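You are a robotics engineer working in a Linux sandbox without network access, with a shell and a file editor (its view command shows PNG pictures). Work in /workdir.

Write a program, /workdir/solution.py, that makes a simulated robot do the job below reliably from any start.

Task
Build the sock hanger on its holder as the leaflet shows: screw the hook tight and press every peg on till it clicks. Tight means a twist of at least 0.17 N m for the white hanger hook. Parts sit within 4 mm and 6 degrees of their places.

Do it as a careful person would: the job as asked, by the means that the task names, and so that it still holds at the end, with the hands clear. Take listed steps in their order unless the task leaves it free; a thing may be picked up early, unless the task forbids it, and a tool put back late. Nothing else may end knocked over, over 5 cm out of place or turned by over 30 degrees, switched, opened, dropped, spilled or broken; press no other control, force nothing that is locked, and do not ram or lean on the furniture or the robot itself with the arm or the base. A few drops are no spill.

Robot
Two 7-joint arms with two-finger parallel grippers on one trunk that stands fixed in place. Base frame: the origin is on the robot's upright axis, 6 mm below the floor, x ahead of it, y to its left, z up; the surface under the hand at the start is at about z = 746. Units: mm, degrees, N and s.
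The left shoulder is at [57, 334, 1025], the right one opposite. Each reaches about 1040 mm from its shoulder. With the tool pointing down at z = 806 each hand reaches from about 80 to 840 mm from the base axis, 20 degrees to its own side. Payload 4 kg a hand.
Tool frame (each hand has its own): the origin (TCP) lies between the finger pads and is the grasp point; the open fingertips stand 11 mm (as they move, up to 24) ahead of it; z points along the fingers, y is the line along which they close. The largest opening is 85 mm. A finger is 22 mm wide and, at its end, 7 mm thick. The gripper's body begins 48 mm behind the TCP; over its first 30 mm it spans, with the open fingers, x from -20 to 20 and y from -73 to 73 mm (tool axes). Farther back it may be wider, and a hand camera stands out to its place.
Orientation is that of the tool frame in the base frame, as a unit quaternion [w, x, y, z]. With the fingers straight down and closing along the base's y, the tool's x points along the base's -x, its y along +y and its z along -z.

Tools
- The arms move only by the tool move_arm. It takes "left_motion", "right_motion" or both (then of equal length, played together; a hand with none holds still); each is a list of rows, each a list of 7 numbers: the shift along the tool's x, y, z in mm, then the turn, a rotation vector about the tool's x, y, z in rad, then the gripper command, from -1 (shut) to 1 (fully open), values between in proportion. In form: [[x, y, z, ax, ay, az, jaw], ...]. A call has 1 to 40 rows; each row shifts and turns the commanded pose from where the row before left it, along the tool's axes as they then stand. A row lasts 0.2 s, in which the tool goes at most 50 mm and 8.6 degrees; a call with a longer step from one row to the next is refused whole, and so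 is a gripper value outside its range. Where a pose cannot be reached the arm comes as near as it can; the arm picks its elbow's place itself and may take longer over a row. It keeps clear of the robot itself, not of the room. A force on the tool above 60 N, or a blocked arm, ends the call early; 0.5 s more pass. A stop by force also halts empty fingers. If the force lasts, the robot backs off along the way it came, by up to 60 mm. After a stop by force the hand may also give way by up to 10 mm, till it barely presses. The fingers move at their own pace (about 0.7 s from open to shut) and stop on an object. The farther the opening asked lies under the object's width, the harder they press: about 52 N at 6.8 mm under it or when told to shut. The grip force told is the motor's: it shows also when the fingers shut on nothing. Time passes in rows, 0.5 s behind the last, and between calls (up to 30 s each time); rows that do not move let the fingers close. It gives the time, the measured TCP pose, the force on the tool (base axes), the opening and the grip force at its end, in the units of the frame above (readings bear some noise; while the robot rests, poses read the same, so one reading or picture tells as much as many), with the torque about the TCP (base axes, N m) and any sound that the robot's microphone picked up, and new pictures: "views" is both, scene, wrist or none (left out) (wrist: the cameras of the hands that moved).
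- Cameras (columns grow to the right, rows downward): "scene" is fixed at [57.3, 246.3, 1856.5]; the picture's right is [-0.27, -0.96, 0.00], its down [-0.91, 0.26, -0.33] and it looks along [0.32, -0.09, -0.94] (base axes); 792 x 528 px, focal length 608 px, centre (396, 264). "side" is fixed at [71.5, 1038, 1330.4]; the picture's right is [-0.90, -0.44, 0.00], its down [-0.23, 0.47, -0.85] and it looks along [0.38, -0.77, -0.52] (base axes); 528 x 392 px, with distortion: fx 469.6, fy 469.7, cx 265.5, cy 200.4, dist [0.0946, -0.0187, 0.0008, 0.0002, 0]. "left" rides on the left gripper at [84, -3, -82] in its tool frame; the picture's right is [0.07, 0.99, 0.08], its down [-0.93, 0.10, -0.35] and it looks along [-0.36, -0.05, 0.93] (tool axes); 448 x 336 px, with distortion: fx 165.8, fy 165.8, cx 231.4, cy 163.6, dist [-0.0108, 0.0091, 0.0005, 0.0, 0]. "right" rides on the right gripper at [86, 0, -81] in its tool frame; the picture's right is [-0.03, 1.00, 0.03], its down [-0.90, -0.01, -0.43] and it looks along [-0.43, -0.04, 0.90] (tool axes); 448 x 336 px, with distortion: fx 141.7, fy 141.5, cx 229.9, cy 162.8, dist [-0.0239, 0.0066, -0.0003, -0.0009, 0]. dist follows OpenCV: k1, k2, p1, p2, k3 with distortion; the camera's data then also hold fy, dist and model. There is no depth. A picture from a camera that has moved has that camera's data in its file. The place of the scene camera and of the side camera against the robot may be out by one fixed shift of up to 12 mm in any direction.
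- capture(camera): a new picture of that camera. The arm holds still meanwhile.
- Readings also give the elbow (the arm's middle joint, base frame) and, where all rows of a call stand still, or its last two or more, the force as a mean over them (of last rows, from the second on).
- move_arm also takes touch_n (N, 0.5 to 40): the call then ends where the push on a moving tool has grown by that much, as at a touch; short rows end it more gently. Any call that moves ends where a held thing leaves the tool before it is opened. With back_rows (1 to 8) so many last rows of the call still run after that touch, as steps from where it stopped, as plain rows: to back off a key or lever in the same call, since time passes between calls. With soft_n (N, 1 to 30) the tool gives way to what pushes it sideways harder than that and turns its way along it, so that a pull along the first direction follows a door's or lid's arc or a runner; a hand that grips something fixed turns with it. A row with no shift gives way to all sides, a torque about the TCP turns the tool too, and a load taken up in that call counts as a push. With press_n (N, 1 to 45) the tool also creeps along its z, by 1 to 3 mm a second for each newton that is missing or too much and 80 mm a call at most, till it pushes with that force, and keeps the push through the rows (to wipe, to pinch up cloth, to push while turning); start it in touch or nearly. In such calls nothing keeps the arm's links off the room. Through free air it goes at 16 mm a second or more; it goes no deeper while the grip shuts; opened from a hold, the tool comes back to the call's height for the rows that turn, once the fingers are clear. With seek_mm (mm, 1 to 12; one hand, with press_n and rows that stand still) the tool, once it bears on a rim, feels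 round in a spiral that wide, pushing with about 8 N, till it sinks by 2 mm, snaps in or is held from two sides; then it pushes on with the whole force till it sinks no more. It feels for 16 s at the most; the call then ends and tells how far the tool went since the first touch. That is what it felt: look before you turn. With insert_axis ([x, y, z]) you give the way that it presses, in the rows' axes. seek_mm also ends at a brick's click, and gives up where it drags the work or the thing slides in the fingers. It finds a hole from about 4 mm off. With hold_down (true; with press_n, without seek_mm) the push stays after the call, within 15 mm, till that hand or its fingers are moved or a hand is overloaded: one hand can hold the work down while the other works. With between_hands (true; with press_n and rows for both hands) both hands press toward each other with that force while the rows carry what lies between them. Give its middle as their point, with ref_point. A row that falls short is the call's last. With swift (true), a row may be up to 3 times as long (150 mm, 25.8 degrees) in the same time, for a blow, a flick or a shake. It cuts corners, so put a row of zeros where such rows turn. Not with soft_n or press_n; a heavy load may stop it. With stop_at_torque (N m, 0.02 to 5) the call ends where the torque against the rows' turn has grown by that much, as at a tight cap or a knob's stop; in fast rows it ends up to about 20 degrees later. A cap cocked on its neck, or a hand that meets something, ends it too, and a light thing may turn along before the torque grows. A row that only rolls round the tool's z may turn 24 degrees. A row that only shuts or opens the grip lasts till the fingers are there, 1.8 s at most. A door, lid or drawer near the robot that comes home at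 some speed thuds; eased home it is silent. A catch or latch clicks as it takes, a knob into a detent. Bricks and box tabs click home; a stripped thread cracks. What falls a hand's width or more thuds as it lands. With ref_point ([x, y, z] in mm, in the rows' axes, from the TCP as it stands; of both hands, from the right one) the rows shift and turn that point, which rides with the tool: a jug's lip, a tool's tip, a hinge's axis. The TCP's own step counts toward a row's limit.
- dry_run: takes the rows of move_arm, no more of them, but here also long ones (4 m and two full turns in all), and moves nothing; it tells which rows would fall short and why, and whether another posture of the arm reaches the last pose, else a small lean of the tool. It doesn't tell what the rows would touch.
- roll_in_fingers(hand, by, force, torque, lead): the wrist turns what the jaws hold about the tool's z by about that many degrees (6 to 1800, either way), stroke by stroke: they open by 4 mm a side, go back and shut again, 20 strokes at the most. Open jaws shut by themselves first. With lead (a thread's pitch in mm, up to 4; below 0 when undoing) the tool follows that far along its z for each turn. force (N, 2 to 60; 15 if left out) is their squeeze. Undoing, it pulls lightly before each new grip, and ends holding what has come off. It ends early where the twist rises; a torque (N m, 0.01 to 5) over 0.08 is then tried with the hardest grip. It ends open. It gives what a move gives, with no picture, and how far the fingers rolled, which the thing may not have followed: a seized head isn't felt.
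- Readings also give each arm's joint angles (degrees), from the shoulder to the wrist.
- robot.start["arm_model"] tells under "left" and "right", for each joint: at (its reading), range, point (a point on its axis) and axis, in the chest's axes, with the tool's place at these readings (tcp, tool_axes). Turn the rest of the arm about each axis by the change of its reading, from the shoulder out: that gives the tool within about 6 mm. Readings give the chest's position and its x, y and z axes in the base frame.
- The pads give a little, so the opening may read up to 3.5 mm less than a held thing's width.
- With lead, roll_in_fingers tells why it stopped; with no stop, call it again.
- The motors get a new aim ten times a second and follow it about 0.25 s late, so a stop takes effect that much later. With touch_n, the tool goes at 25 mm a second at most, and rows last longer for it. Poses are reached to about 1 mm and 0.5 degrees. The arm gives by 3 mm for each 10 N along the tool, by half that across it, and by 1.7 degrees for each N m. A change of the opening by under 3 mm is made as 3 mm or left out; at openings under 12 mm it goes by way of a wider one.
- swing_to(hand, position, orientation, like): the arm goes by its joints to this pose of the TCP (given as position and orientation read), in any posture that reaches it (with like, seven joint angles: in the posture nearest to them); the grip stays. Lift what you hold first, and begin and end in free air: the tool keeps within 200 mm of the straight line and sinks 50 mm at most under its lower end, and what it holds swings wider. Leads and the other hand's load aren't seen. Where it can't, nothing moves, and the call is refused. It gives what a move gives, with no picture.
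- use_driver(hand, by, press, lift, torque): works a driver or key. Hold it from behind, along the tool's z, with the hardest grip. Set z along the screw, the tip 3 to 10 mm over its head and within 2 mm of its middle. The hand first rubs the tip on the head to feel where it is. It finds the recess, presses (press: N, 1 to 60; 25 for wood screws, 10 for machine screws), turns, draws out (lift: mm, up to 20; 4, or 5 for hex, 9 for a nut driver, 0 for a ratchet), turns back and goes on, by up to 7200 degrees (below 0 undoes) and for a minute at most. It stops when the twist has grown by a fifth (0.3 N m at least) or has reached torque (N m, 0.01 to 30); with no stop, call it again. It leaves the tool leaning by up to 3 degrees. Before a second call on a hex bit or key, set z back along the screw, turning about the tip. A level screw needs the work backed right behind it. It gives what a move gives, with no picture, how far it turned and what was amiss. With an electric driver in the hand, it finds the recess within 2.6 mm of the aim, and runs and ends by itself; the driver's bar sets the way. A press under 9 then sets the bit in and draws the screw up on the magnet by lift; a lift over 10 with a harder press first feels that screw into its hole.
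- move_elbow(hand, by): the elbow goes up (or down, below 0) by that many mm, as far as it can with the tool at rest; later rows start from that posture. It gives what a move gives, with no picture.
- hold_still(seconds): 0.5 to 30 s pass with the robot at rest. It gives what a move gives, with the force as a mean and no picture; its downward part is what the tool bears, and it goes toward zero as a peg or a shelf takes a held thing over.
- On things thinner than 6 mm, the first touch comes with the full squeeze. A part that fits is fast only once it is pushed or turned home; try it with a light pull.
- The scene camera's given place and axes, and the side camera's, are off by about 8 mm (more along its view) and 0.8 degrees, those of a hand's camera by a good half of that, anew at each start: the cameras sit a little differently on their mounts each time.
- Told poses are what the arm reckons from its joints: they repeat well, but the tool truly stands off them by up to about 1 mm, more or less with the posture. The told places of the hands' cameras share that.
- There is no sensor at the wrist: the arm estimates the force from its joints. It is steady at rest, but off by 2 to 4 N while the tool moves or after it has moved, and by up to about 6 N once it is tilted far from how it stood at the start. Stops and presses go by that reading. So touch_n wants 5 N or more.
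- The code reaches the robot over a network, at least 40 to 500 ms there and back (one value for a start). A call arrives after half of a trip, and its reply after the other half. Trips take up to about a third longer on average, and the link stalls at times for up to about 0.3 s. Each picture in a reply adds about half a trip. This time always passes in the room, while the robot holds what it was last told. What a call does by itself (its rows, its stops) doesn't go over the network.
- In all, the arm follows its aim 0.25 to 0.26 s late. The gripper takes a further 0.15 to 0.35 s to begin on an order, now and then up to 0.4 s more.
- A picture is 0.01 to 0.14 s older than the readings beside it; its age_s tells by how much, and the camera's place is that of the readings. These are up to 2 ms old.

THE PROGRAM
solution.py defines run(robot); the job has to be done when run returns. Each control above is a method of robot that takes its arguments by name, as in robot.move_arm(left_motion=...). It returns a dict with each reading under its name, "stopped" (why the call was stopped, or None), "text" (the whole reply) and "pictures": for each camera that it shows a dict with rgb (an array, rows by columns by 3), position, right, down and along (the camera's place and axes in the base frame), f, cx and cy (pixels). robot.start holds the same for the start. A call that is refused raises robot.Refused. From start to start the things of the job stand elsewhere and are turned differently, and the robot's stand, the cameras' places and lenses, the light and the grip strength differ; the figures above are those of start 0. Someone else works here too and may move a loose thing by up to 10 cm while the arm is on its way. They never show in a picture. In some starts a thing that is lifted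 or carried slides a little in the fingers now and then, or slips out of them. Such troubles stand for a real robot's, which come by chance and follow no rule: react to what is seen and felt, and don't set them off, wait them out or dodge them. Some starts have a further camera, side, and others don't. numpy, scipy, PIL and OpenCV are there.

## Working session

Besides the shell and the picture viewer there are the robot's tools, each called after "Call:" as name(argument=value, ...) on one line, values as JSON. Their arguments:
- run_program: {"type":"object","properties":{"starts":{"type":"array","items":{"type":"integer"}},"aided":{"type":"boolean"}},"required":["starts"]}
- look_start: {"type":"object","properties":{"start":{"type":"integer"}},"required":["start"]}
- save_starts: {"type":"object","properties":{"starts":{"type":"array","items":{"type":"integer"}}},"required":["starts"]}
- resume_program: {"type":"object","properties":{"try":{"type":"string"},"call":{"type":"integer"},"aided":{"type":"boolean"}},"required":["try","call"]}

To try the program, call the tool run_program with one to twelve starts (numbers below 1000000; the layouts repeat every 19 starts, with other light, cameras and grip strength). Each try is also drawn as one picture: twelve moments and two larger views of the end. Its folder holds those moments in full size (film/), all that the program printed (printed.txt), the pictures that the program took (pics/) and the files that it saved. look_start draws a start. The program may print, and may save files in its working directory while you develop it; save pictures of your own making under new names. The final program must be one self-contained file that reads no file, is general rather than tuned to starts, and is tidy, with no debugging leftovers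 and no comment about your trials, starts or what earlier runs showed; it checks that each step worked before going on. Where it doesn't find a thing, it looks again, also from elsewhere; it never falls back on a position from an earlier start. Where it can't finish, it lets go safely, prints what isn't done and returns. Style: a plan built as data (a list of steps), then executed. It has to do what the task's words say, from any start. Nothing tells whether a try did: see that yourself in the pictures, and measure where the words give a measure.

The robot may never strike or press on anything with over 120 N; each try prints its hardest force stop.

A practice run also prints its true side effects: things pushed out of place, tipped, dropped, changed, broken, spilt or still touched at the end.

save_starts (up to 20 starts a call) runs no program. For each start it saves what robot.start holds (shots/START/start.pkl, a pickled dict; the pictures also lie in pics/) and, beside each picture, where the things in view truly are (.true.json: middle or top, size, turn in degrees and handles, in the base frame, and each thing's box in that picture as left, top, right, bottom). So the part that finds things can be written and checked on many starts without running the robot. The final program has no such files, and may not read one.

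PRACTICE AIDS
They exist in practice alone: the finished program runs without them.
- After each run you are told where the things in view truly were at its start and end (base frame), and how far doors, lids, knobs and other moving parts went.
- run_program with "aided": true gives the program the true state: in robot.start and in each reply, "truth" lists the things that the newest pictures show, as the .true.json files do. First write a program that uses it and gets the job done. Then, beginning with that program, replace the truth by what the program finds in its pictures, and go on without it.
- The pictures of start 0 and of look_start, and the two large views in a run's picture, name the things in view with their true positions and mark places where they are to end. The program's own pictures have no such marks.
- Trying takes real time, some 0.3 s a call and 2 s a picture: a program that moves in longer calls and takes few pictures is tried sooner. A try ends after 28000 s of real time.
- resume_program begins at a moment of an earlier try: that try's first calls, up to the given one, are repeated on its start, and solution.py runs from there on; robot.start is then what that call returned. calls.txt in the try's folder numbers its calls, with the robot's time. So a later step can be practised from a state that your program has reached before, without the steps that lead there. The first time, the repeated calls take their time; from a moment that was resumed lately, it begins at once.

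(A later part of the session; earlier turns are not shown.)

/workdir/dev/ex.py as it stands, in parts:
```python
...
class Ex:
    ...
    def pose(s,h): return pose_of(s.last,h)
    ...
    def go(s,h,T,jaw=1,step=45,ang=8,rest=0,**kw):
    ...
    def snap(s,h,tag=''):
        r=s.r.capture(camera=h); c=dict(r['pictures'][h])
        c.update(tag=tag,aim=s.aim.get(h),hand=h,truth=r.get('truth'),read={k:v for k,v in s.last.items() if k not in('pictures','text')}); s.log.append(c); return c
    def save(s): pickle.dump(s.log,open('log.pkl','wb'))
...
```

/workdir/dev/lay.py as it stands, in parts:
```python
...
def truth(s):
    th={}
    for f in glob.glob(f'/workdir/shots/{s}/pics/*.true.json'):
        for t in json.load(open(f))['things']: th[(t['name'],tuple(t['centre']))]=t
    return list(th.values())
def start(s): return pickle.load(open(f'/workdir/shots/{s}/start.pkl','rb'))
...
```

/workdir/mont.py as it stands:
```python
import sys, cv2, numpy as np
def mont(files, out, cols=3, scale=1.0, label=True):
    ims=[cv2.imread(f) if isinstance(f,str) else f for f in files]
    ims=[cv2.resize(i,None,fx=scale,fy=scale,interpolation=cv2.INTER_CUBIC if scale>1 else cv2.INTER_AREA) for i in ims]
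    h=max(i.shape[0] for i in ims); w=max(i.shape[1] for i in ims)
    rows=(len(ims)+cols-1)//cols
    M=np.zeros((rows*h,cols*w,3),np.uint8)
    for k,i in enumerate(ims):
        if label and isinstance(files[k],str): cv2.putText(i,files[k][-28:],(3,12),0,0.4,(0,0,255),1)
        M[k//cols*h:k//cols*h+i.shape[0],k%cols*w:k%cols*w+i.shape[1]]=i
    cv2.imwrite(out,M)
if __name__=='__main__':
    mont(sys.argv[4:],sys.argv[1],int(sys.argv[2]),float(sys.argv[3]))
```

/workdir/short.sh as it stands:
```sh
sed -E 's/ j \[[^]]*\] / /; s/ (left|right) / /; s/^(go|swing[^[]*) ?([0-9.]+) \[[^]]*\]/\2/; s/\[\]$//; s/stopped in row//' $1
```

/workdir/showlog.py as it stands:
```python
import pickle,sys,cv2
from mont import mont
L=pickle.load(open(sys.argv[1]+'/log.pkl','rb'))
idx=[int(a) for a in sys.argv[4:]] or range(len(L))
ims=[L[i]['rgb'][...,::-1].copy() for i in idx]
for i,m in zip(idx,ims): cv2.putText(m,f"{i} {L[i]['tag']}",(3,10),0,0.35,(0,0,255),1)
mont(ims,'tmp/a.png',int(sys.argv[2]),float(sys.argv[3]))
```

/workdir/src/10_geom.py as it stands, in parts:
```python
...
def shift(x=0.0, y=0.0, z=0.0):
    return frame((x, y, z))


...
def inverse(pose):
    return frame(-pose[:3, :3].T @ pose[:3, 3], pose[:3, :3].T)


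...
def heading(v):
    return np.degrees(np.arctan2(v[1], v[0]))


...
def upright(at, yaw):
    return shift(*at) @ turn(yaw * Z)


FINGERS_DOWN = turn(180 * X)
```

Call:
resume_program(try="009_start0", call=178, aided=true)

```text
start 0: the program ran to its end; ended at 502 s after 109 calls; force stops 0; side effects: none; picture: runs/010_start0/film.png
truly, at the start (base frame, mm): teal hanger arm middle [283.0, 176.0, 757.0], turned -99.0 degrees; teal hanger arm middle [337.0, 344.0, 757.0], turned 180.0 degrees; teal hanger arm middle [392.0, 396.0, 757.0], turned 3.0 degrees; teal hanger arm middle [648.0, 334.0, 757.0], turned 7.0 degrees; teal hanger arm middle [611.0, 246.0, 757.0], turned -25.0 degrees; teal hanger arm middle [609.0, 445.0, 757.0], turned 62.0 degrees; white hanger hook middle [327.0, 585.0, 778.0], turned 58.0 degrees; yellow sock peg middle [653.0, -97.0, 794.0], turned -119.0 degrees; yellow sock peg middle [399.0, -66.0, 794.0], turned -101.0 degrees; yellow sock peg middle [337.0, -108.0, 794.0], turned -101.0 degrees; yellow sock peg middle [379.0, -170.0, 794.0], turned -101.0 degrees; yellow sock peg middle [628.0, -144.0, 794.0], turned -119.0 degrees; yellow sock peg middle [347.0, -56.0, 794.0], turned -101.0 degrees; pink sock peg middle [607.0, -72.0, 794.0], turned -119.0 degrees; pink sock peg middle [389.0, -118.0, 794.0], turned -101.0 degrees; pink sock peg middle [581.0, -119.0, 794.0], turned -119.0 degrees
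truly, at the end (base frame, mm): teal hanger arm middle [451.0, 74.0, 851.0], turned -92.0 degrees; teal hanger arm middle [381.0, 205.0, 851.0], turned 148.0 degrees; teal hanger arm middle [530.0, 198.0, 851.0], turned 28.0 degrees; teal hanger arm middle [377.0, 121.0, 851.0], turned -154.0 degrees; teal hanger arm middle [611.0, 246.0, 757.0], turned -25.0 degrees; teal hanger arm middle [457.0, 245.0, 851.0], turned 88.0 degrees; white hanger hook middle [454.0, 159.0, 918.0], turned 142.0 degrees; yellow sock peg middle [653.0, -97.0, 794.0], turned -119.0 degrees; yellow sock peg middle [445.0, 63.0, 824.0], turned -92.0 degrees; yellow sock peg middle [365.0, 56.0, 753.0], turned 50.0 degrees; yellow sock peg middle [365.0, 121.0, 824.0], turned -154.0 degrees; yellow sock peg middle [628.0, -144.0, 794.0], turned -119.0 degrees; yellow sock peg middle [347.0, -56.0, 794.0], turned -101.0 degrees; pink sock peg middle [607.0, -72.0, 794.0], turned -119.0 degrees; pink sock peg middle [323.0, 101.0, 824.0], turned -154.0 degrees; pink sock peg middle [581.0, -119.0, 794.0], turned -119.0 degrees
```

```bash
cd /workdir && sh short.sh runs/010_start0/out.txt | cut -c1-330 | grep -v "^left\|^right\|^chest" | awk 'NR>4' | grep -n "rel\|click\|arms\|pegs\|sound\|\['" | cut -c1-300 | head -90; python showlog.py runs/010_start0 5 0.8 1 2 3 4 5 8 9 10 11 12 17 18 19 20 21 
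```

```text
13:355.9 err [0.3 0.3 2.8] 0.3 F [1.2, 0.8, 2.2] T [-0.22, 0.13, 0.16] gap 13.0 52.0 [' 8 (right hand): the force on the tool changed by as much as was asked; the commanded pose now lies on the']
14:rel [-0.33425894  0.20821578  0.8001229 ]
16:6 rel [-0.3068642   0.63645333  0.60004916]
17:359.1 err [ 0.2 -0.1 -1. ] 0.1 F [-1.4, -1.1, 9.3] T [-0.3, 0.14, 0.17] gap 13.0 52.1 ['heard: snap']
18:10 rel [-0.24290788  0.84110805 -0.3998771 ]
20:15 rel [-0.26884276  0.88959082 -0.49975421]
22:20 rel [-0.39129033  1.28329959 -0.59975421]
24:25 rel [-0.84416682  1.78379505 -0.39950842]
26:30 rel [-0.84345056  2.23306586 -0.69938557]
27:arms {3: (np.float64(-92.2), [451.0, 74.0, 851.0]), 1: (np.float64(147.0), [382.0, 206.0, 851.0]), 5: (np.float64(27.3), [530.0, 198.0, 851.0]), 2: (np.float64(-152.9), [378.0, 120.0, 851.0]), 0: (np.float64(87.5), [458.0, 245.0, 851.0])}
28:pegs [([445.0, 63.0, 824.0], -93.0, 0)]
31:arms {3: (np.float64(-92.2), [451.0, 74.0, 851.0]), 1: (np.float64(147.5), [382.0, 205.0, 851.0]), 5: (np.float64(27.3), [530.0, 198.0, 851.0]), 2: (np.float64(-152.9), [378.0, 120.0, 851.0]), 0: (np.float64(87.5), [458.0, 245.0, 851.0])}
32:pegs [([445.0, 63.0, 824.0], -93.0, 0)]
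43:402.1 err [0.2 0.5 3.1] 0.5 F [0.8, 1.8, 1.6] T [-0.5, 0.15, 0.04] gap 20.2 51.6 [' 8 (right hand): the force on the tool changed by as much as was asked; the commanded pose now lies on the']
44:rel [-0.43846272 -0.27320231  1.1229304 ]
46:6 rel [-0.5335029  -0.25206763  0.81579603]
47:405.3 err [ 0.4 -0.2 -0.9] 0.0 F [0.6, 0.0, 10.0] T [-0.58, 0.27, -0.02] gap 20.2 52.4 ['heard: snap']
48:10 rel [-0.80061219  0.10661416 -0.08420397]
50:15 rel [-0.9528092  -0.13807641 -0.30353982]
52:20 rel [-1.05059624 -0.5403255  -0.6035238 ]
54:25 rel [-1.17669199 -0.98474774 -0.81552512]
56:30 rel [-1.74433949 -1.40371318 -2.02050327]
57:arms {3: (np.float64(-92.2), [451.0, 74.0, 851.0]), 1: (np.float64(147.0), [382.0, 206.0, 851.0]), 5: (np.float64(27.3), [530.0, 198.0, 851.0]), 2: (np.float64(-153.5), [378.0, 121.0, 851.0]), 0: (np.float64(87.5), [458.0, 245.0, 851.0])}
58:pegs [([445.0, 63.0, 824.0], -93.0, 0), ([365.0, 121.0, 824.0], -154.0, 1)]
61:arms {3: (np.float64(-92.2), [451.0, 74.0, 851.0]), 1: (np.float64(147.0), [382.0, 206.0, 851.0]), 5: (np.float64(27.3), [530.0, 198.0, 851.0]), 2: (np.float64(-153.8), [377.0, 121.0, 851.0]), 0: (np.float64(87.5), [458.0, 245.0, 851.0])}
62:pegs [([445.0, 63.0, 824.0], -92.0, 0), ([365.0, 121.0, 824.0], -154.0, 1)]
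73:441.4 err [ 0.6  0.6 10.7] 0.2 F [0.5, 1.1, 0.3] T [-0.36, 0.07, -0.04] gap 13.0 51.5 [' 7 (right hand): the force on the tool changed by as much as was asked; the commanded pose now lies on the']
74:rel [-0.603397    0.54695115  8.70002458]
76:6 rel [-0.70454305  0.59045978  8.40002458]
78:10 rel [-0.25515535  0.64199306  8.20019662]
80:15 rel [-0.30364742  1.08985924  7.90061443]
82:20 rel [-0.75952658  2.06565338  7.50061443]
84:25 rel [-1.11735224  1.74417891  5.40049155]
86:30 rel [-0.92332379  1.85532278  3.40049155]
87:arms {3: (np.float64(-91.5), [452.0, 73.0, 853.0]), 1: (np.float64(148.8), [380.0, 204.0, 854.0]), 5: (np.float64(28.8), [529.0, 200.0, 859.0]), 2: (np.float64(-152.6), [377.0, 119.0, 853.0]), 0: (np.float64(88.9), [456.0, 244.0, 857.0])}
88:pegs [([447.0, 64.0, 825.0], -91.0, 5), ([452.0, 16.0, 830.0], -95.0, 16), ([366.0, 119.0, 826.0], -153.0, 3)]
91:arms {3: (np.float64(-90.9), [453.0, 73.0, 851.0]), 1: (np.float64(148.5), [381.0, 204.0, 851.0]), 5: (np.float64(28.2), [529.0, 199.0, 851.0]), 2: (np.float64(-152.3), [378.0, 119.0, 851.0]), 0: (np.float64(88.2), [457.0, 244.0, 851.0])}
92:pegs [([447.0, 62.0, 824.0], -92.0, 0), ([451.0, 15.0, 832.0], -93.0, 17), ([365.0, 119.0, 824.0], -153.0, 0)]
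103:488.2 err [0.2 0.6 2.6] 0.4 F [1.0, 1.3, 0.7] T [-0.29, 0.14, 0.07] gap 20.2 51.9 ['heard: snap', ' 8 (right hand): the force on the tool changed by as much as was asked; the commanded pose now lies on the']
104:rel [-0.38629201 -0.39001019  0.60869784]
106:6 rel [-0.7672649  -0.3805155   0.09818531]
108:10 rel [-0.55885288 -0.37545291 -0.10002818]
110:15 rel [-0.7832192  -0.59829759 -0.40002818]
112:20 rel [-1.27002771 -1.11528323 -0.89478952]
114:25 rel [-1.26961797 -1.73906702 -1.30683368]
116:30 rel [-1.33802212 -2.59414558 -2.40867529]
117:arms {3: (np.float64(-92.2), [451.0, 74.0, 855.0]), 1: (np.float64(147.9), [381.0, 205.0, 852.0]), 5: (np.float64(27.9), [530.0, 199.0, 853.0]), 2: (np.float64(-154.4), [377.0, 122.0, 852.0]), 0: (np.float64(88.2), [457.0, 245.0, 852.0])}
118:pegs [([445.0, 63.0, 828.0], -92.0, 1), ([449.0, 16.0, 835.0], -93.0, 18), ([366.0, 121.0, 825.0], -154.0, 4), ([325.0, 101.0, 822.0], -154.0, 4)]
121:arms {3: (np.float64(-92.2), [451.0, 74.0, 851.0]), 1: (np.float64(147.9), [381.0, 205.0, 851.0]), 5: (np.float64(27.3), [530.0, 198.0, 851.0]), 2: (np.float64(-153.8), [377.0, 121.0, 851.0]), 0: (np.float64(88.2), [457.0, 245.0, 851.0])}
122:pegs [([445.0, 63.0, 824.0], -92.0, 0), ([365.0, 121.0, 824.0], -154.0, 2), ([323.0, 101.0, 824.0], -154.0, 2)]
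```

View /workdir/tmp/a.png

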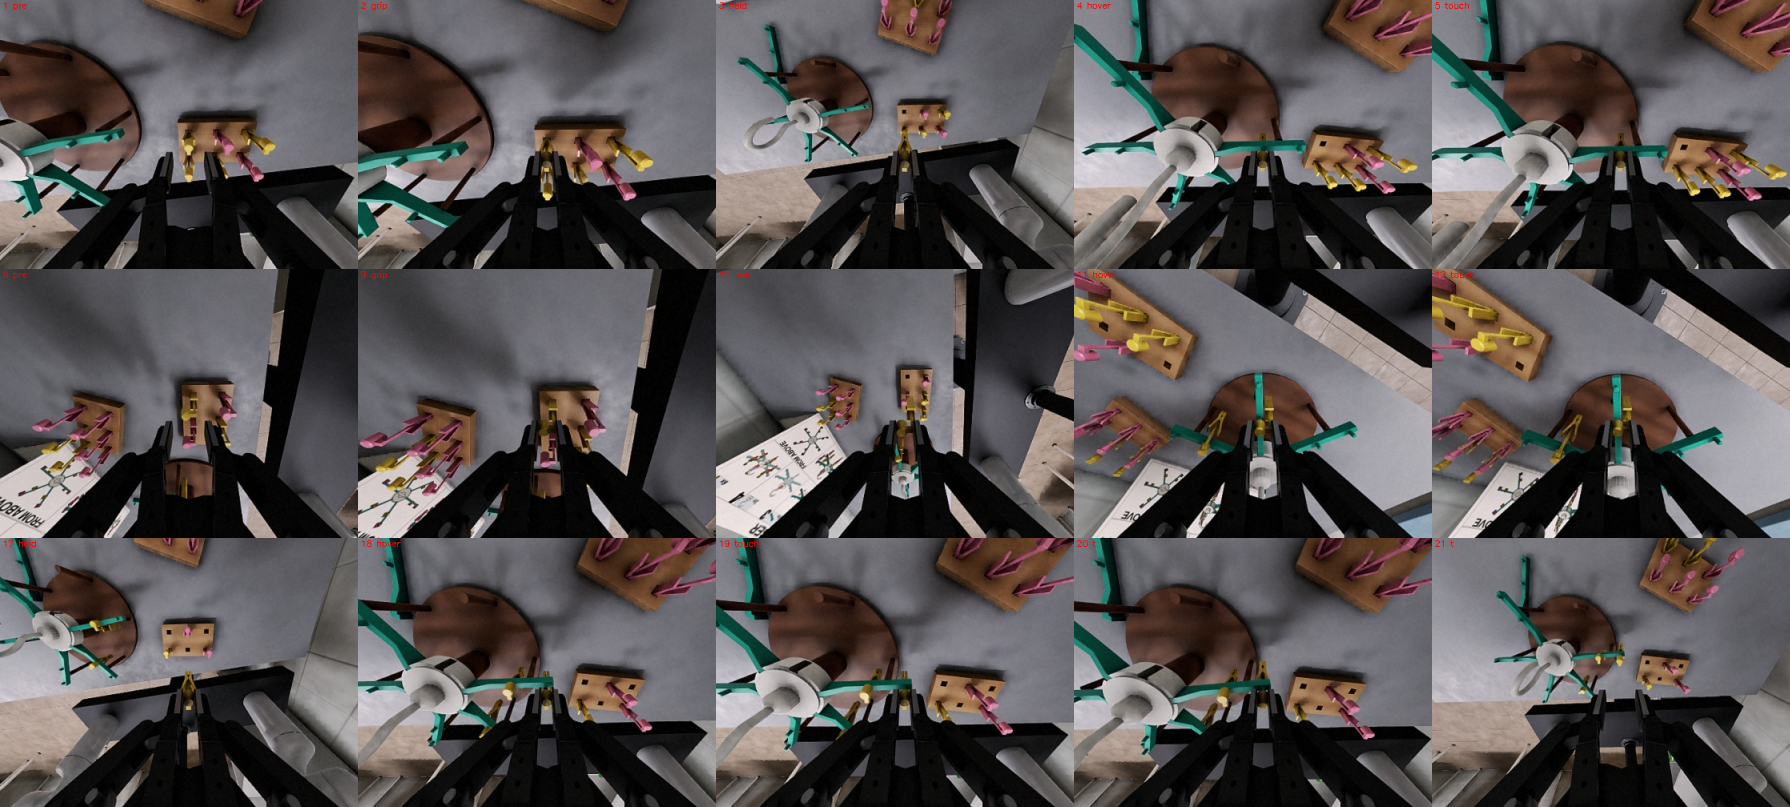

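```bash
cd /workdir && sh short.sh runs/010_start0/out.txt | cut -c1-150 | sed -n '7,30p;77,90p;107,120p'
```

```text
5 err [-0.3  0.2  0.2] 0.2 F [0.6, 0.2, -0.7] T [-0.17, 0.11, -0.03] gap 85.3 0.0 
342.1 err [-0.1 -0.2 -0.2] 0.2 F [1.2, 1.3, 1.8] T [-0.33, 0.13, 0.0] gap 36.0 0.0 
343.3 err [ 0.   0.  -0.2] 0.2 F [0.5, 1.0, 1.3] T [-0.22, 0.02, 0.07] gap 36.0 0.1 
344.7 err [ 0.1  0.  -0.1] 0.2 F [0.5, 0.9, 1.2] T [-0.19, -0.01, 0.07] gap 13.0 52.3 
346.4 err [-0.1  0.   0.2] 0.2 F [0.4, 1.0, 0.5] T [-0.25, 0.1, 0.0] gap 13.0 51.5 
347.7 err [ 0.6 -0.2  0.8] 0.2 F [0.1, 0.8, 0.4] T [-0.21, 0.12, 0.18] gap 13.0 51.6 
7 err [-0.2  0.7 -0.3] 0.3 F [2.0, 0.9, 0.2] T [-0.27, 0.27, 0.08] gap 13.0 52.0 
350.6 err [-0.2 -0.1 -0.4] 0.3 F [1.8, 1.7, 1.0] T [-0.28, 0.2, 0.09] gap 13.0 51.6 
352.4 err [-0.2  0.4 -0.3] 0.4 F [1.9, 0.6, 1.3] T [-0.33, 0.14, 0.15] gap 13.0 51.6 
353.4 err [ 0.2  0.4 -0.1] 0.3 F [1.1, 0.7, 0.3] T [-0.37, 0.1, 0.0] gap 13.0 51.8 
355.9 err [0.3 0.3 2.8] 0.3 F [1.2, 0.8, 2.2] T [-0.22, 0.13, 0.16] gap 13.0 52.0 [' 8 (right hand): the force on the tool changed by as much as was a
rel [-0.33425894  0.20821578  0.8001229 ]
357.6 err [ 0.4 -0.1 -0.2] 0.3 F [0.9, 1.0, 6.2] T [-0.23, 0.14, 0.17] gap 13.0 51.6 
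6 rel [-0.3068642   0.63645333  0.60004916]
359.1 err [ 0.2 -0.1 -1. ] 0.1 F [-1.4, -1.1, 9.3] T [-0.3, 0.14, 0.17] gap 13.0 52.1 ['heard: snap']
10 rel [-0.24290788  0.84110805 -0.3998771 ]
360.7 err [ 0.   0.  -0.1] 0.3 F [-1.1, -1.4, 14.5] T [-0.31, 0.17, 0.2] gap 13.0 51.9 
15 rel [-0.26884276  0.88959082 -0.49975421]
362.3 err [ 0.4  0.1 -0.1] 0.0 F [-2.1, -2.8, 19.4] T [-0.35, 0.23, 0.2] gap 13.0 51.6 
20 rel [-0.39129033  1.28329959 -0.59975421]
363.8 err [0.5 0.4 0.2] 0.2 F [-3.2, -4.2, 25.5] T [-0.39, 0.27, 0.19] gap 13.0 52.1 
25 rel [-0.84416682  1.78379505 -0.39950842]
365.4 err [ 0.4  0.  -0.3] 0.3 F [-3.1, -5.5, 29.8] T [-0.45, 0.22, 0.18] gap 13.0 51.9 
30 rel [-0.84345056  2.23306586 -0.69938557]
441.4 err [ 0.6  0.6 10.7] 0.2 F [0.5, 1.1, 0.3] T [-0.36, 0.07, -0.04] gap 13.0 51.5 [' 7 (right hand): the force on the tool changed by as much as w
rel [-0.603397    0.54695115  8.70002458]
443.2 err [ 0.   0.1 -0.3] 0.2 F [1.1, 1.0, 5.5] T [-0.37, 0.11, -0.03] gap 13.0 51.4 
6 rel [-0.70454305  0.59045978  8.40002458]
444.8 err [ 0.  -0.5 -0.2] 0.3 F [0.6, 1.3, 9.4] T [-0.44, 0.0, -0.02] gap 13.0 51.3 
10 rel [-0.25515535  0.64199306  8.20019662]
446.3 err [ 0.4  0.  -0.3] 0.3 F [0.2, -0.4, 16.0] T [-0.46, 0.1, -0.04] gap 13.0 52.1 
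15 rel [-0.30364742  1.08985924  7.90061443]
447.9 err [ 1.   0.4 -0.4] 0.0 F [-1.0, -1.1, 19.9] T [-0.52, 0.04, -0.04] gap 13.0 51.6 
20 rel [-0.75952658  2.06565338  7.50061443]
449.5 err [-0.3  0.4 -2.1] 0.1 F [-2.7, -2.8, 23.2] T [-0.38, 0.02, 0.04] gap 13.0 52.0 
25 rel [-1.11735224  1.74417891  5.40049155]
451.0 err [ 0.1 -0.2 -2. ] 0.0 F [-3.8, -4.3, 30.2] T [-0.52, 0.22, 0.05] gap 13.0 51.9 
30 rel [-0.92332379  1.85532278  3.40049155]
488.2 err [0.2 0.6 2.6] 0.4 F [1.0, 1.3, 0.7] T [-0.29, 0.14, 0.07] gap 20.2 51.9 ['heard: snap', ' 8 (right hand): the force on the tool changed by a
rel [-0.38629201 -0.39001019  0.60869784]
489.8 err [ 0.3  0.1 -0.5] 0.4 F [0.6, 1.1, 5.4] T [-0.21, 0.03, 0.03] gap 20.2 51.5 
6 rel [-0.7672649  -0.3805155   0.09818531]
491.4 err [-0.2 -0.1 -0.2] 0.2 F [0.3, 0.0, 10.3] T [-0.23, 0.05, 0.01] gap 20.2 51.6 
10 rel [-0.55885288 -0.37545291 -0.10002818]
492.9 err [ 0.1  0.3 -0.3] 0.0 F [-0.3, -1.0, 13.8] T [-0.27, 0.05, 0.0] gap 20.2 51.8 
15 rel [-0.7832192  -0.59829759 -0.40002818]
494.5 err [ 0.2  0.7 -0.5] 0.4 F [-1.8, -1.8, 18.8] T [-0.4, 0.1, -0.1] gap 20.2 51.0 
20 rel [-1.27002771 -1.11528323 -0.89478952]
496.1 err [-0.3  0.5 -0.4] 0.3 F [-2.2, -1.8, 25.0] T [-0.42, 0.12, -0.04] gap 20.5 51.4 
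25 rel [-1.26961797 -1.73906702 -1.30683368]
497.6 err [-0.3  0.8 -1.1] 0.1 F [-3.8, -2.6, 29.5] T [-0.46, 0.24, -0.02] gap 20.5 51.3 
30 rel [-1.33802212 -2.59414558 -2.40867529]
```

```bash
cd /workdir && grep -n "48[0-9]\.[0-9] s" runs/010_start0/calls.txt; cat > dev/e9.py <<'EOF'
def run(robot):
    b=Ex(robot); h='right'
    G=shift(0,-3.6,-12+24.3)@FINGERS_DOWN
    S=shift(z=-14)@b.pose(h)@inverse(G); S=upright(S[:3,3],heading(S[:3,0]))
    def rel(): return np.round((inverse(S)@b.pose(h)@inverse(G))[:3,3],1)
    def tr():
        c=b.snap(h,'t'); print('TR',[(t['centre'],t['yaw'],t.get('tilt')) for t in c['truth'] if 'pink' in t['name'] and t['centre'][2]>800],[(t['centre'],t['yaw']) for t in c['truth'] if 'arm' in t['name'] and abs(t['yaw']+153)<9])
    for dx,dy in [(0,0),(1,0),(2,0),(-1,0),(-2,0),(0,1),(0,0),(0,-1),(0,0),(0,2),(0,-2)]:
        b.go(h,S@shift(dx,dy,12)@G,-1,rest=1); r0=rel()
        b.go(h,S@shift(dx,dy,4)@G,-1,step=1.5,touch_n=5); print('RES',dx,dy,r0,rel(),b.last[h+'_ft_force'])
        b.go(h,shift(z=8)@b.aim[h],-1)
    tr()
    b.go(h,S@shift(1,2.2,12)@G,-1,rest=1)
    b.go(h,S@shift(1,2.2,4)@G,-1,step=1.5,touch_n=5); print('RES',rel())
    b.go(h,b.aim[h],-1,rest=4,press_n=10,seek_mm=4); print('RES seek',rel(),b.last['text'].split('\n')[-3:]); tr()
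    b.save()
EOF
cat src/10_geom.py src/20_kin.py dev/ex.py dev/e9.py > solution.py
```

```text
271:271 481.9 s swing_to
272:272 482.9 s move_arm
273:273 484.6 s move_arm
274:274 485.6 s move_arm
275:275 485.7 s capture
276:276 488.2 s move_arm
277:277 488.2 s capture
278:278 489.8 s move_arm
```

Call:
resume_program(try="010_start0", call=275, aided=true)

```text
start 0: the program ran to its end; ended at 528 s after 39 calls; force stops 0; side effects: hanger pink1 is still touched; picture: runs/011_start0/film.png
truly, at the start (base frame, mm): teal hanger arm middle [283.0, 176.0, 757.0], turned -99.0 degrees; teal hanger arm middle [337.0, 344.0, 757.0], turned 180.0 degrees; teal hanger arm middle [392.0, 396.0, 757.0], turned 3.0 degrees; teal hanger arm middle [648.0, 334.0, 757.0], turned 7.0 degrees; teal hanger arm middle [611.0, 246.0, 757.0], turned -25.0 degrees; teal hanger arm middle [609.0, 445.0, 757.0], turned 62.0 degrees; white hanger hook middle [327.0, 585.0, 778.0], turned 58.0 degrees; yellow sock peg middle [653.0, -97.0, 794.0], turned -119.0 degrees; yellow sock peg middle [399.0, -66.0, 794.0], turned -101.0 degrees; yellow sock peg middle [337.0, -108.0, 794.0], turned -101.0 degrees; yellow sock peg middle [379.0, -170.0, 794.0], turned -101.0 degrees; yellow sock peg middle [628.0, -144.0, 794.0], turned -119.0 degrees; yellow sock peg middle [347.0, -56.0, 794.0], turned -101.0 degrees; pink sock peg middle [607.0, -72.0, 794.0], turned -119.0 degrees; pink sock peg middle [389.0, -118.0, 794.0], turned -101.0 degrees; pink sock peg middle [581.0, -119.0, 794.0], turned -119.0 degrees
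truly, at the end (base frame, mm): teal hanger arm middle [452.0, 73.0, 851.0], turned -91.0 degrees; teal hanger arm middle [382.0, 205.0, 851.0], turned 147.0 degrees; teal hanger arm middle [530.0, 199.0, 851.0], turned 27.0 degrees; teal hanger arm middle [377.0, 119.0, 851.0], turned -152.0 degrees; teal hanger arm middle [611.0, 246.0, 757.0], turned -25.0 degrees; teal hanger arm middle [458.0, 245.0, 851.0], turned 87.0 degrees; white hanger hook middle [454.0, 159.0, 918.0], turned 143.0 degrees; yellow sock peg middle [653.0, -97.0, 794.0], turned -119.0 degrees; yellow sock peg middle [446.0, 62.0, 824.0], turned -92.0 degrees; yellow sock peg middle [455.0, 21.0, 756.0], turned 10.0 degrees; yellow sock peg middle [365.0, 119.0, 824.0], turned -152.0 degrees; yellow sock peg middle [628.0, -144.0, 794.0], turned -119.0 degrees; yellow sock peg middle [347.0, -56.0, 794.0], turned -101.0 degrees; pink sock peg middle [607.0, -72.0, 794.0], turned -119.0 degrees; pink sock peg middle [324.0, 97.0, 824.0], turned -153.0 degrees; pink sock peg middle [581.0, -119.0, 794.0], turned -119.0 degrees
```

```bash
cd /workdir && grep "^RES\|^TR\|heard" runs/011_start0/out.txt | cut -c1-400
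```

```text
RES 0 0 [-0.2 -0.  11.9] [0.4 0.1 4.6] [1.2, 0.9, 1.1]
RES 1 0 [ 1.7 -0.2 12.5] [1.  0.  4.8] [0.5, 1.4, 0.8]
RES 2 0 [ 2.5  0.2 12.8] [1.2 0.5 4.2] [1.9, 1.8, -0.3]
RES -1 0 [-0.8 -0.2 12.5] [-0.4 -0.   7.1] [0.4, 0.5, 3.9]
RES -2 0 [-2.   0.2 12.6] [-2.1 -1.   7.7] [0.8, 0.7, 5.2]
RES 0 1 [ 0.4  0.9 13.3] [0.8 1.3 5.2] [2.5, 0.3, -0.5]
RES 0 0 [-0.1  0.3 13.6] [ 0.2 -0.   5.3] [1.6, -0.7, 0.0]
RES 0 -1 [ 0.3 -1.3 13.4] [ 0.5 -0.7  5.9] [2.3, 1.4, 1.6]
RES 0 0 [ 0.1  0.4 14.5] [-0.1  0.3  6.2] [2.1, 2.0, 2.1]
RES 0 2 [ 0.4  2.4 14.4] [0.2 2.1 6.1] [1.2, 0.5, -0.7]
RES 0 -2 [ 0.1 -1.5 14.4] [-0.4 -1.8  9.1] [2.9, 0.3, 3.9]
TR [([323.0, 101.0, 838.0], -153.0, 0)] [([378.0, 119.0, 851.0], -152.0)]
RES [0.8 2.4 7.5]
go right 528.0 [325.3, 95.7, 880.4] err [ 0.4  0.  -4.2] 0.3 F [0.2, 1.0, 2.7] T [-0.4, 0.07, 0.01] gap 20.2 52.5 j [ 56  35  -4  90   3  55 146] ['the right tool went since the first touch: [0.2, -0.1, -0.7]', 'heard: snap', 'stopped in row 5 (right hand): it sank and bears again, or is held from two sides; the commanded pose is now the measure']
RES seek [ 0.6  2.4 -0.2] ['heard: snap', 'stops so far: 2, the hardest at 78 N', 'stopped in row 5 (right hand): it sank and bears again, or is held from two sides; the commanded pose is now the measured one']
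TR [([324.0, 97.0, 824.0], -153.0, 0)] [([377.0, 119.0, 851.0], -152.0)]
```

```bash
cd /workdir
python - <<'EOF'
import sys; sys.path[:0]=['.','dev']
from lay import *; from mont import mont
ims=[]
for s in list(range(19))+[30]:
    m=start(s)['pictures']['scene']['rgb'][...,::-1].copy(); cv2.putText(m,str(s),(5,40),0,1.4,(0,0,255),3); ims.append(m)
mont(ims,'tmp/a.png',4,0.62)
EOF
```

```text
(no output)
```

View /workdir/tmp/a.png

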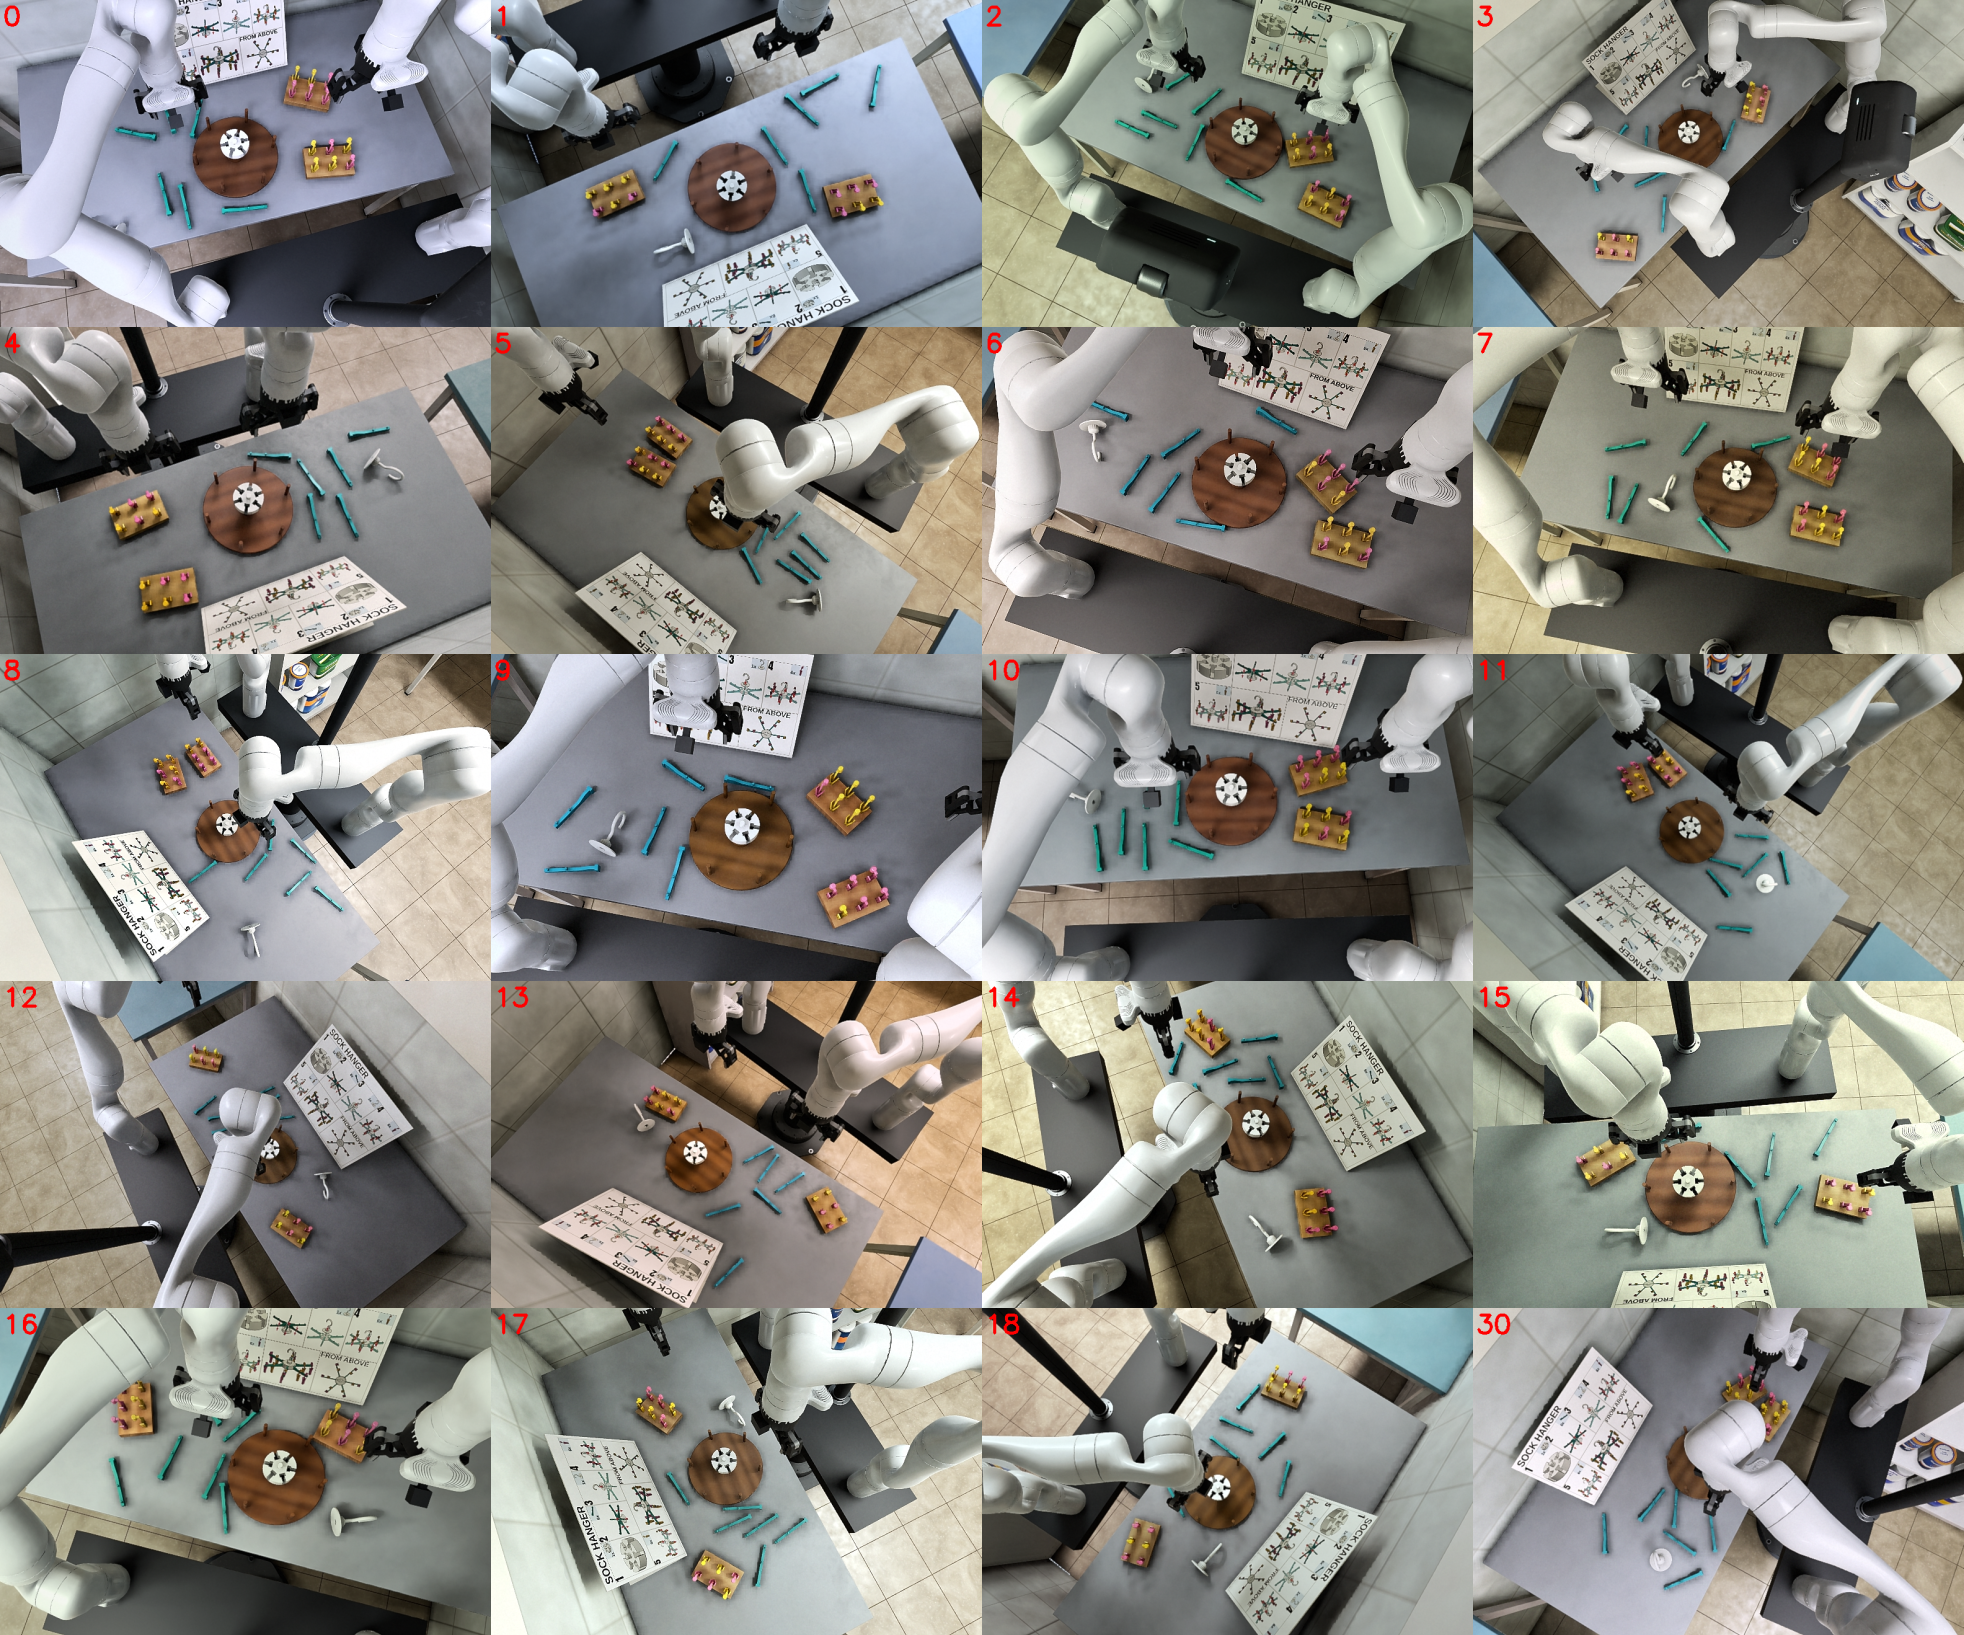

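```bash
cd /workdir && python dev/lay.py && python - <<'EOF'
import sys; sys.path[:0]=['.','dev']
from lay import *
for s in range(19):
    d=start(s); T=truth(s); P=np.array([t['centre'] for t in T]); 
    print(s,len(T),P.min(0)[:2],P.max(0)[:2],np.round(d['left_position']),np.round(d['right_position']),list(d['pictures']),round(d['pictures']['left']['f']),round(d['pictures']['right']['f']))
print(T[0]); print(list(d.keys()))
EOF
```

```text
0 16 [ 283. -170.] [653. 585.] [ 463.  285. 1112.] [ 366.  -85. 1178.] ['scene', 'right', 'left', 'side'] 166 142
1 16 [ 434. -371.] [807. 502.] [ 415.  199. 1154.] [ 415. -198. 1078.] ['scene', 'right', 'left', 'side'] 214 163
2 16 [ 276. -316.] [573. 406.] [ 407.  214. 1145.] [ 433. -155. 1119.] ['scene', 'right', 'left', 'side'] 169 134
3 16 [ 243. -203.] [605. 644.] [ 419.  412. 1105.] [ 376.    0. 1083.] ['scene', 'right', 'left', 'side'] 173 136
4 16 [ 294. -201.] [630. 610.] [ 396.  234. 1158.] [ 374.  -36. 1104.] ['scene', 'right', 'left', 'side'] 163 144
5 16 [ 286. -440.] [535. 288.] [ 460.    9. 1173.] [ 446. -440. 1132.] ['scene', 'right', 'left', 'side'] 167 175
6 16 [ 288. -348.] [640. 434.] [ 540.   61. 1125.] [ 377. -265. 1161.] ['scene', 'right', 'left', 'side'] 186 158
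7 16 [ 257. -275.] [579. 390.] [ 490.  235. 1068.] [ 437. -142. 1105.] ['scene', 'right', 'left', 'side'] 175 146
8 16 [ 286. -322.] [642. 486.] [ 434.  151. 1103.] [ 389. -246. 1114.] ['scene', 'right', 'left', 'side'] 185 177
9 16 [ 249. -402.] [562. 397.] [ 457.   43. 1156.] [ 417. -472. 1086.] ['scene', 'right', 'left', 'side'] 143 166
10 16 [ 358. -301.] [607. 440.] [ 440.  134. 1138.] [ 465. -280. 1091.] ['scene', 'right', 'left', 'side'] 160 154
11 16 [ 354. -308.] [746. 455.] [ 414.  199. 1089.] [ 438. -140. 1132.] ['scene', 'right', 'left', 'side'] 171 171
12 16 [ 347. -254.] [615. 621.] [ 451.  596. 1095.] [ 375.   35. 1068.] ['scene', 'right', 'left', 'side'] 178 156
13 16 [ 451. -397.] [864. 413.] [ 436.  147. 1117.] [ 419. -188. 1079.] ['scene', 'right', 'left', 'side'] 191 178
14 16 [ 439. -390.] [772. 405.] [ 420.  187. 1111.] [ 430. -164. 1127.] ['scene', 'right', 'left', 'side'] 152 148
15 16 [ 254. -301.] [542. 475.] [ 484.  389. 1104.] [ 372.  -57. 1165.] ['scene', 'right', 'left', 'side'] 241 170
16 16 [ 311. -239.] [631. 445.] [ 444.  124. 1128.] [ 414. -200. 1145.] ['scene', 'right', 'left', 'side'] 173 148
17 16 [ 331. -297.] [692. 430.] [ 349.  141. 1183.] [ 473. -268. 1084.] ['scene', 'right', 'left', 'side'] 161 158
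18 16 [ 313. -375.] [653. 454.] [ 392.  242. 1168.] [ 452.  -86. 1091.] ['scene', 'right', 'left', 'side'] 190 152
{'name': 'teal hanger arm', 'centre': [414.0, 113.0, 742.0], 'size': [132.0, 14.0, 22.0], 'yaw': -6.0, 'tilt': 0, 'foot_top_z': [731.0, 753.0], 'box': [155, 99, 166, 151]}
['stopped', 'text', 'clock', 'left_position', 'left_orientation', 'left_ft_force', 'left_ft_torque', 'left_finger_gap', 'left_finger_force', 'left_joint angles', 'left_elbow', 'right_position', 'right_orientation', 'right_ft_force', 'right_ft_torque', 'right_finger_gap', 'right_finger_force', 'right_joint angles', 'right_elbow', 'chest position', 'chest axes', 'pictures', 'arm_model']
```

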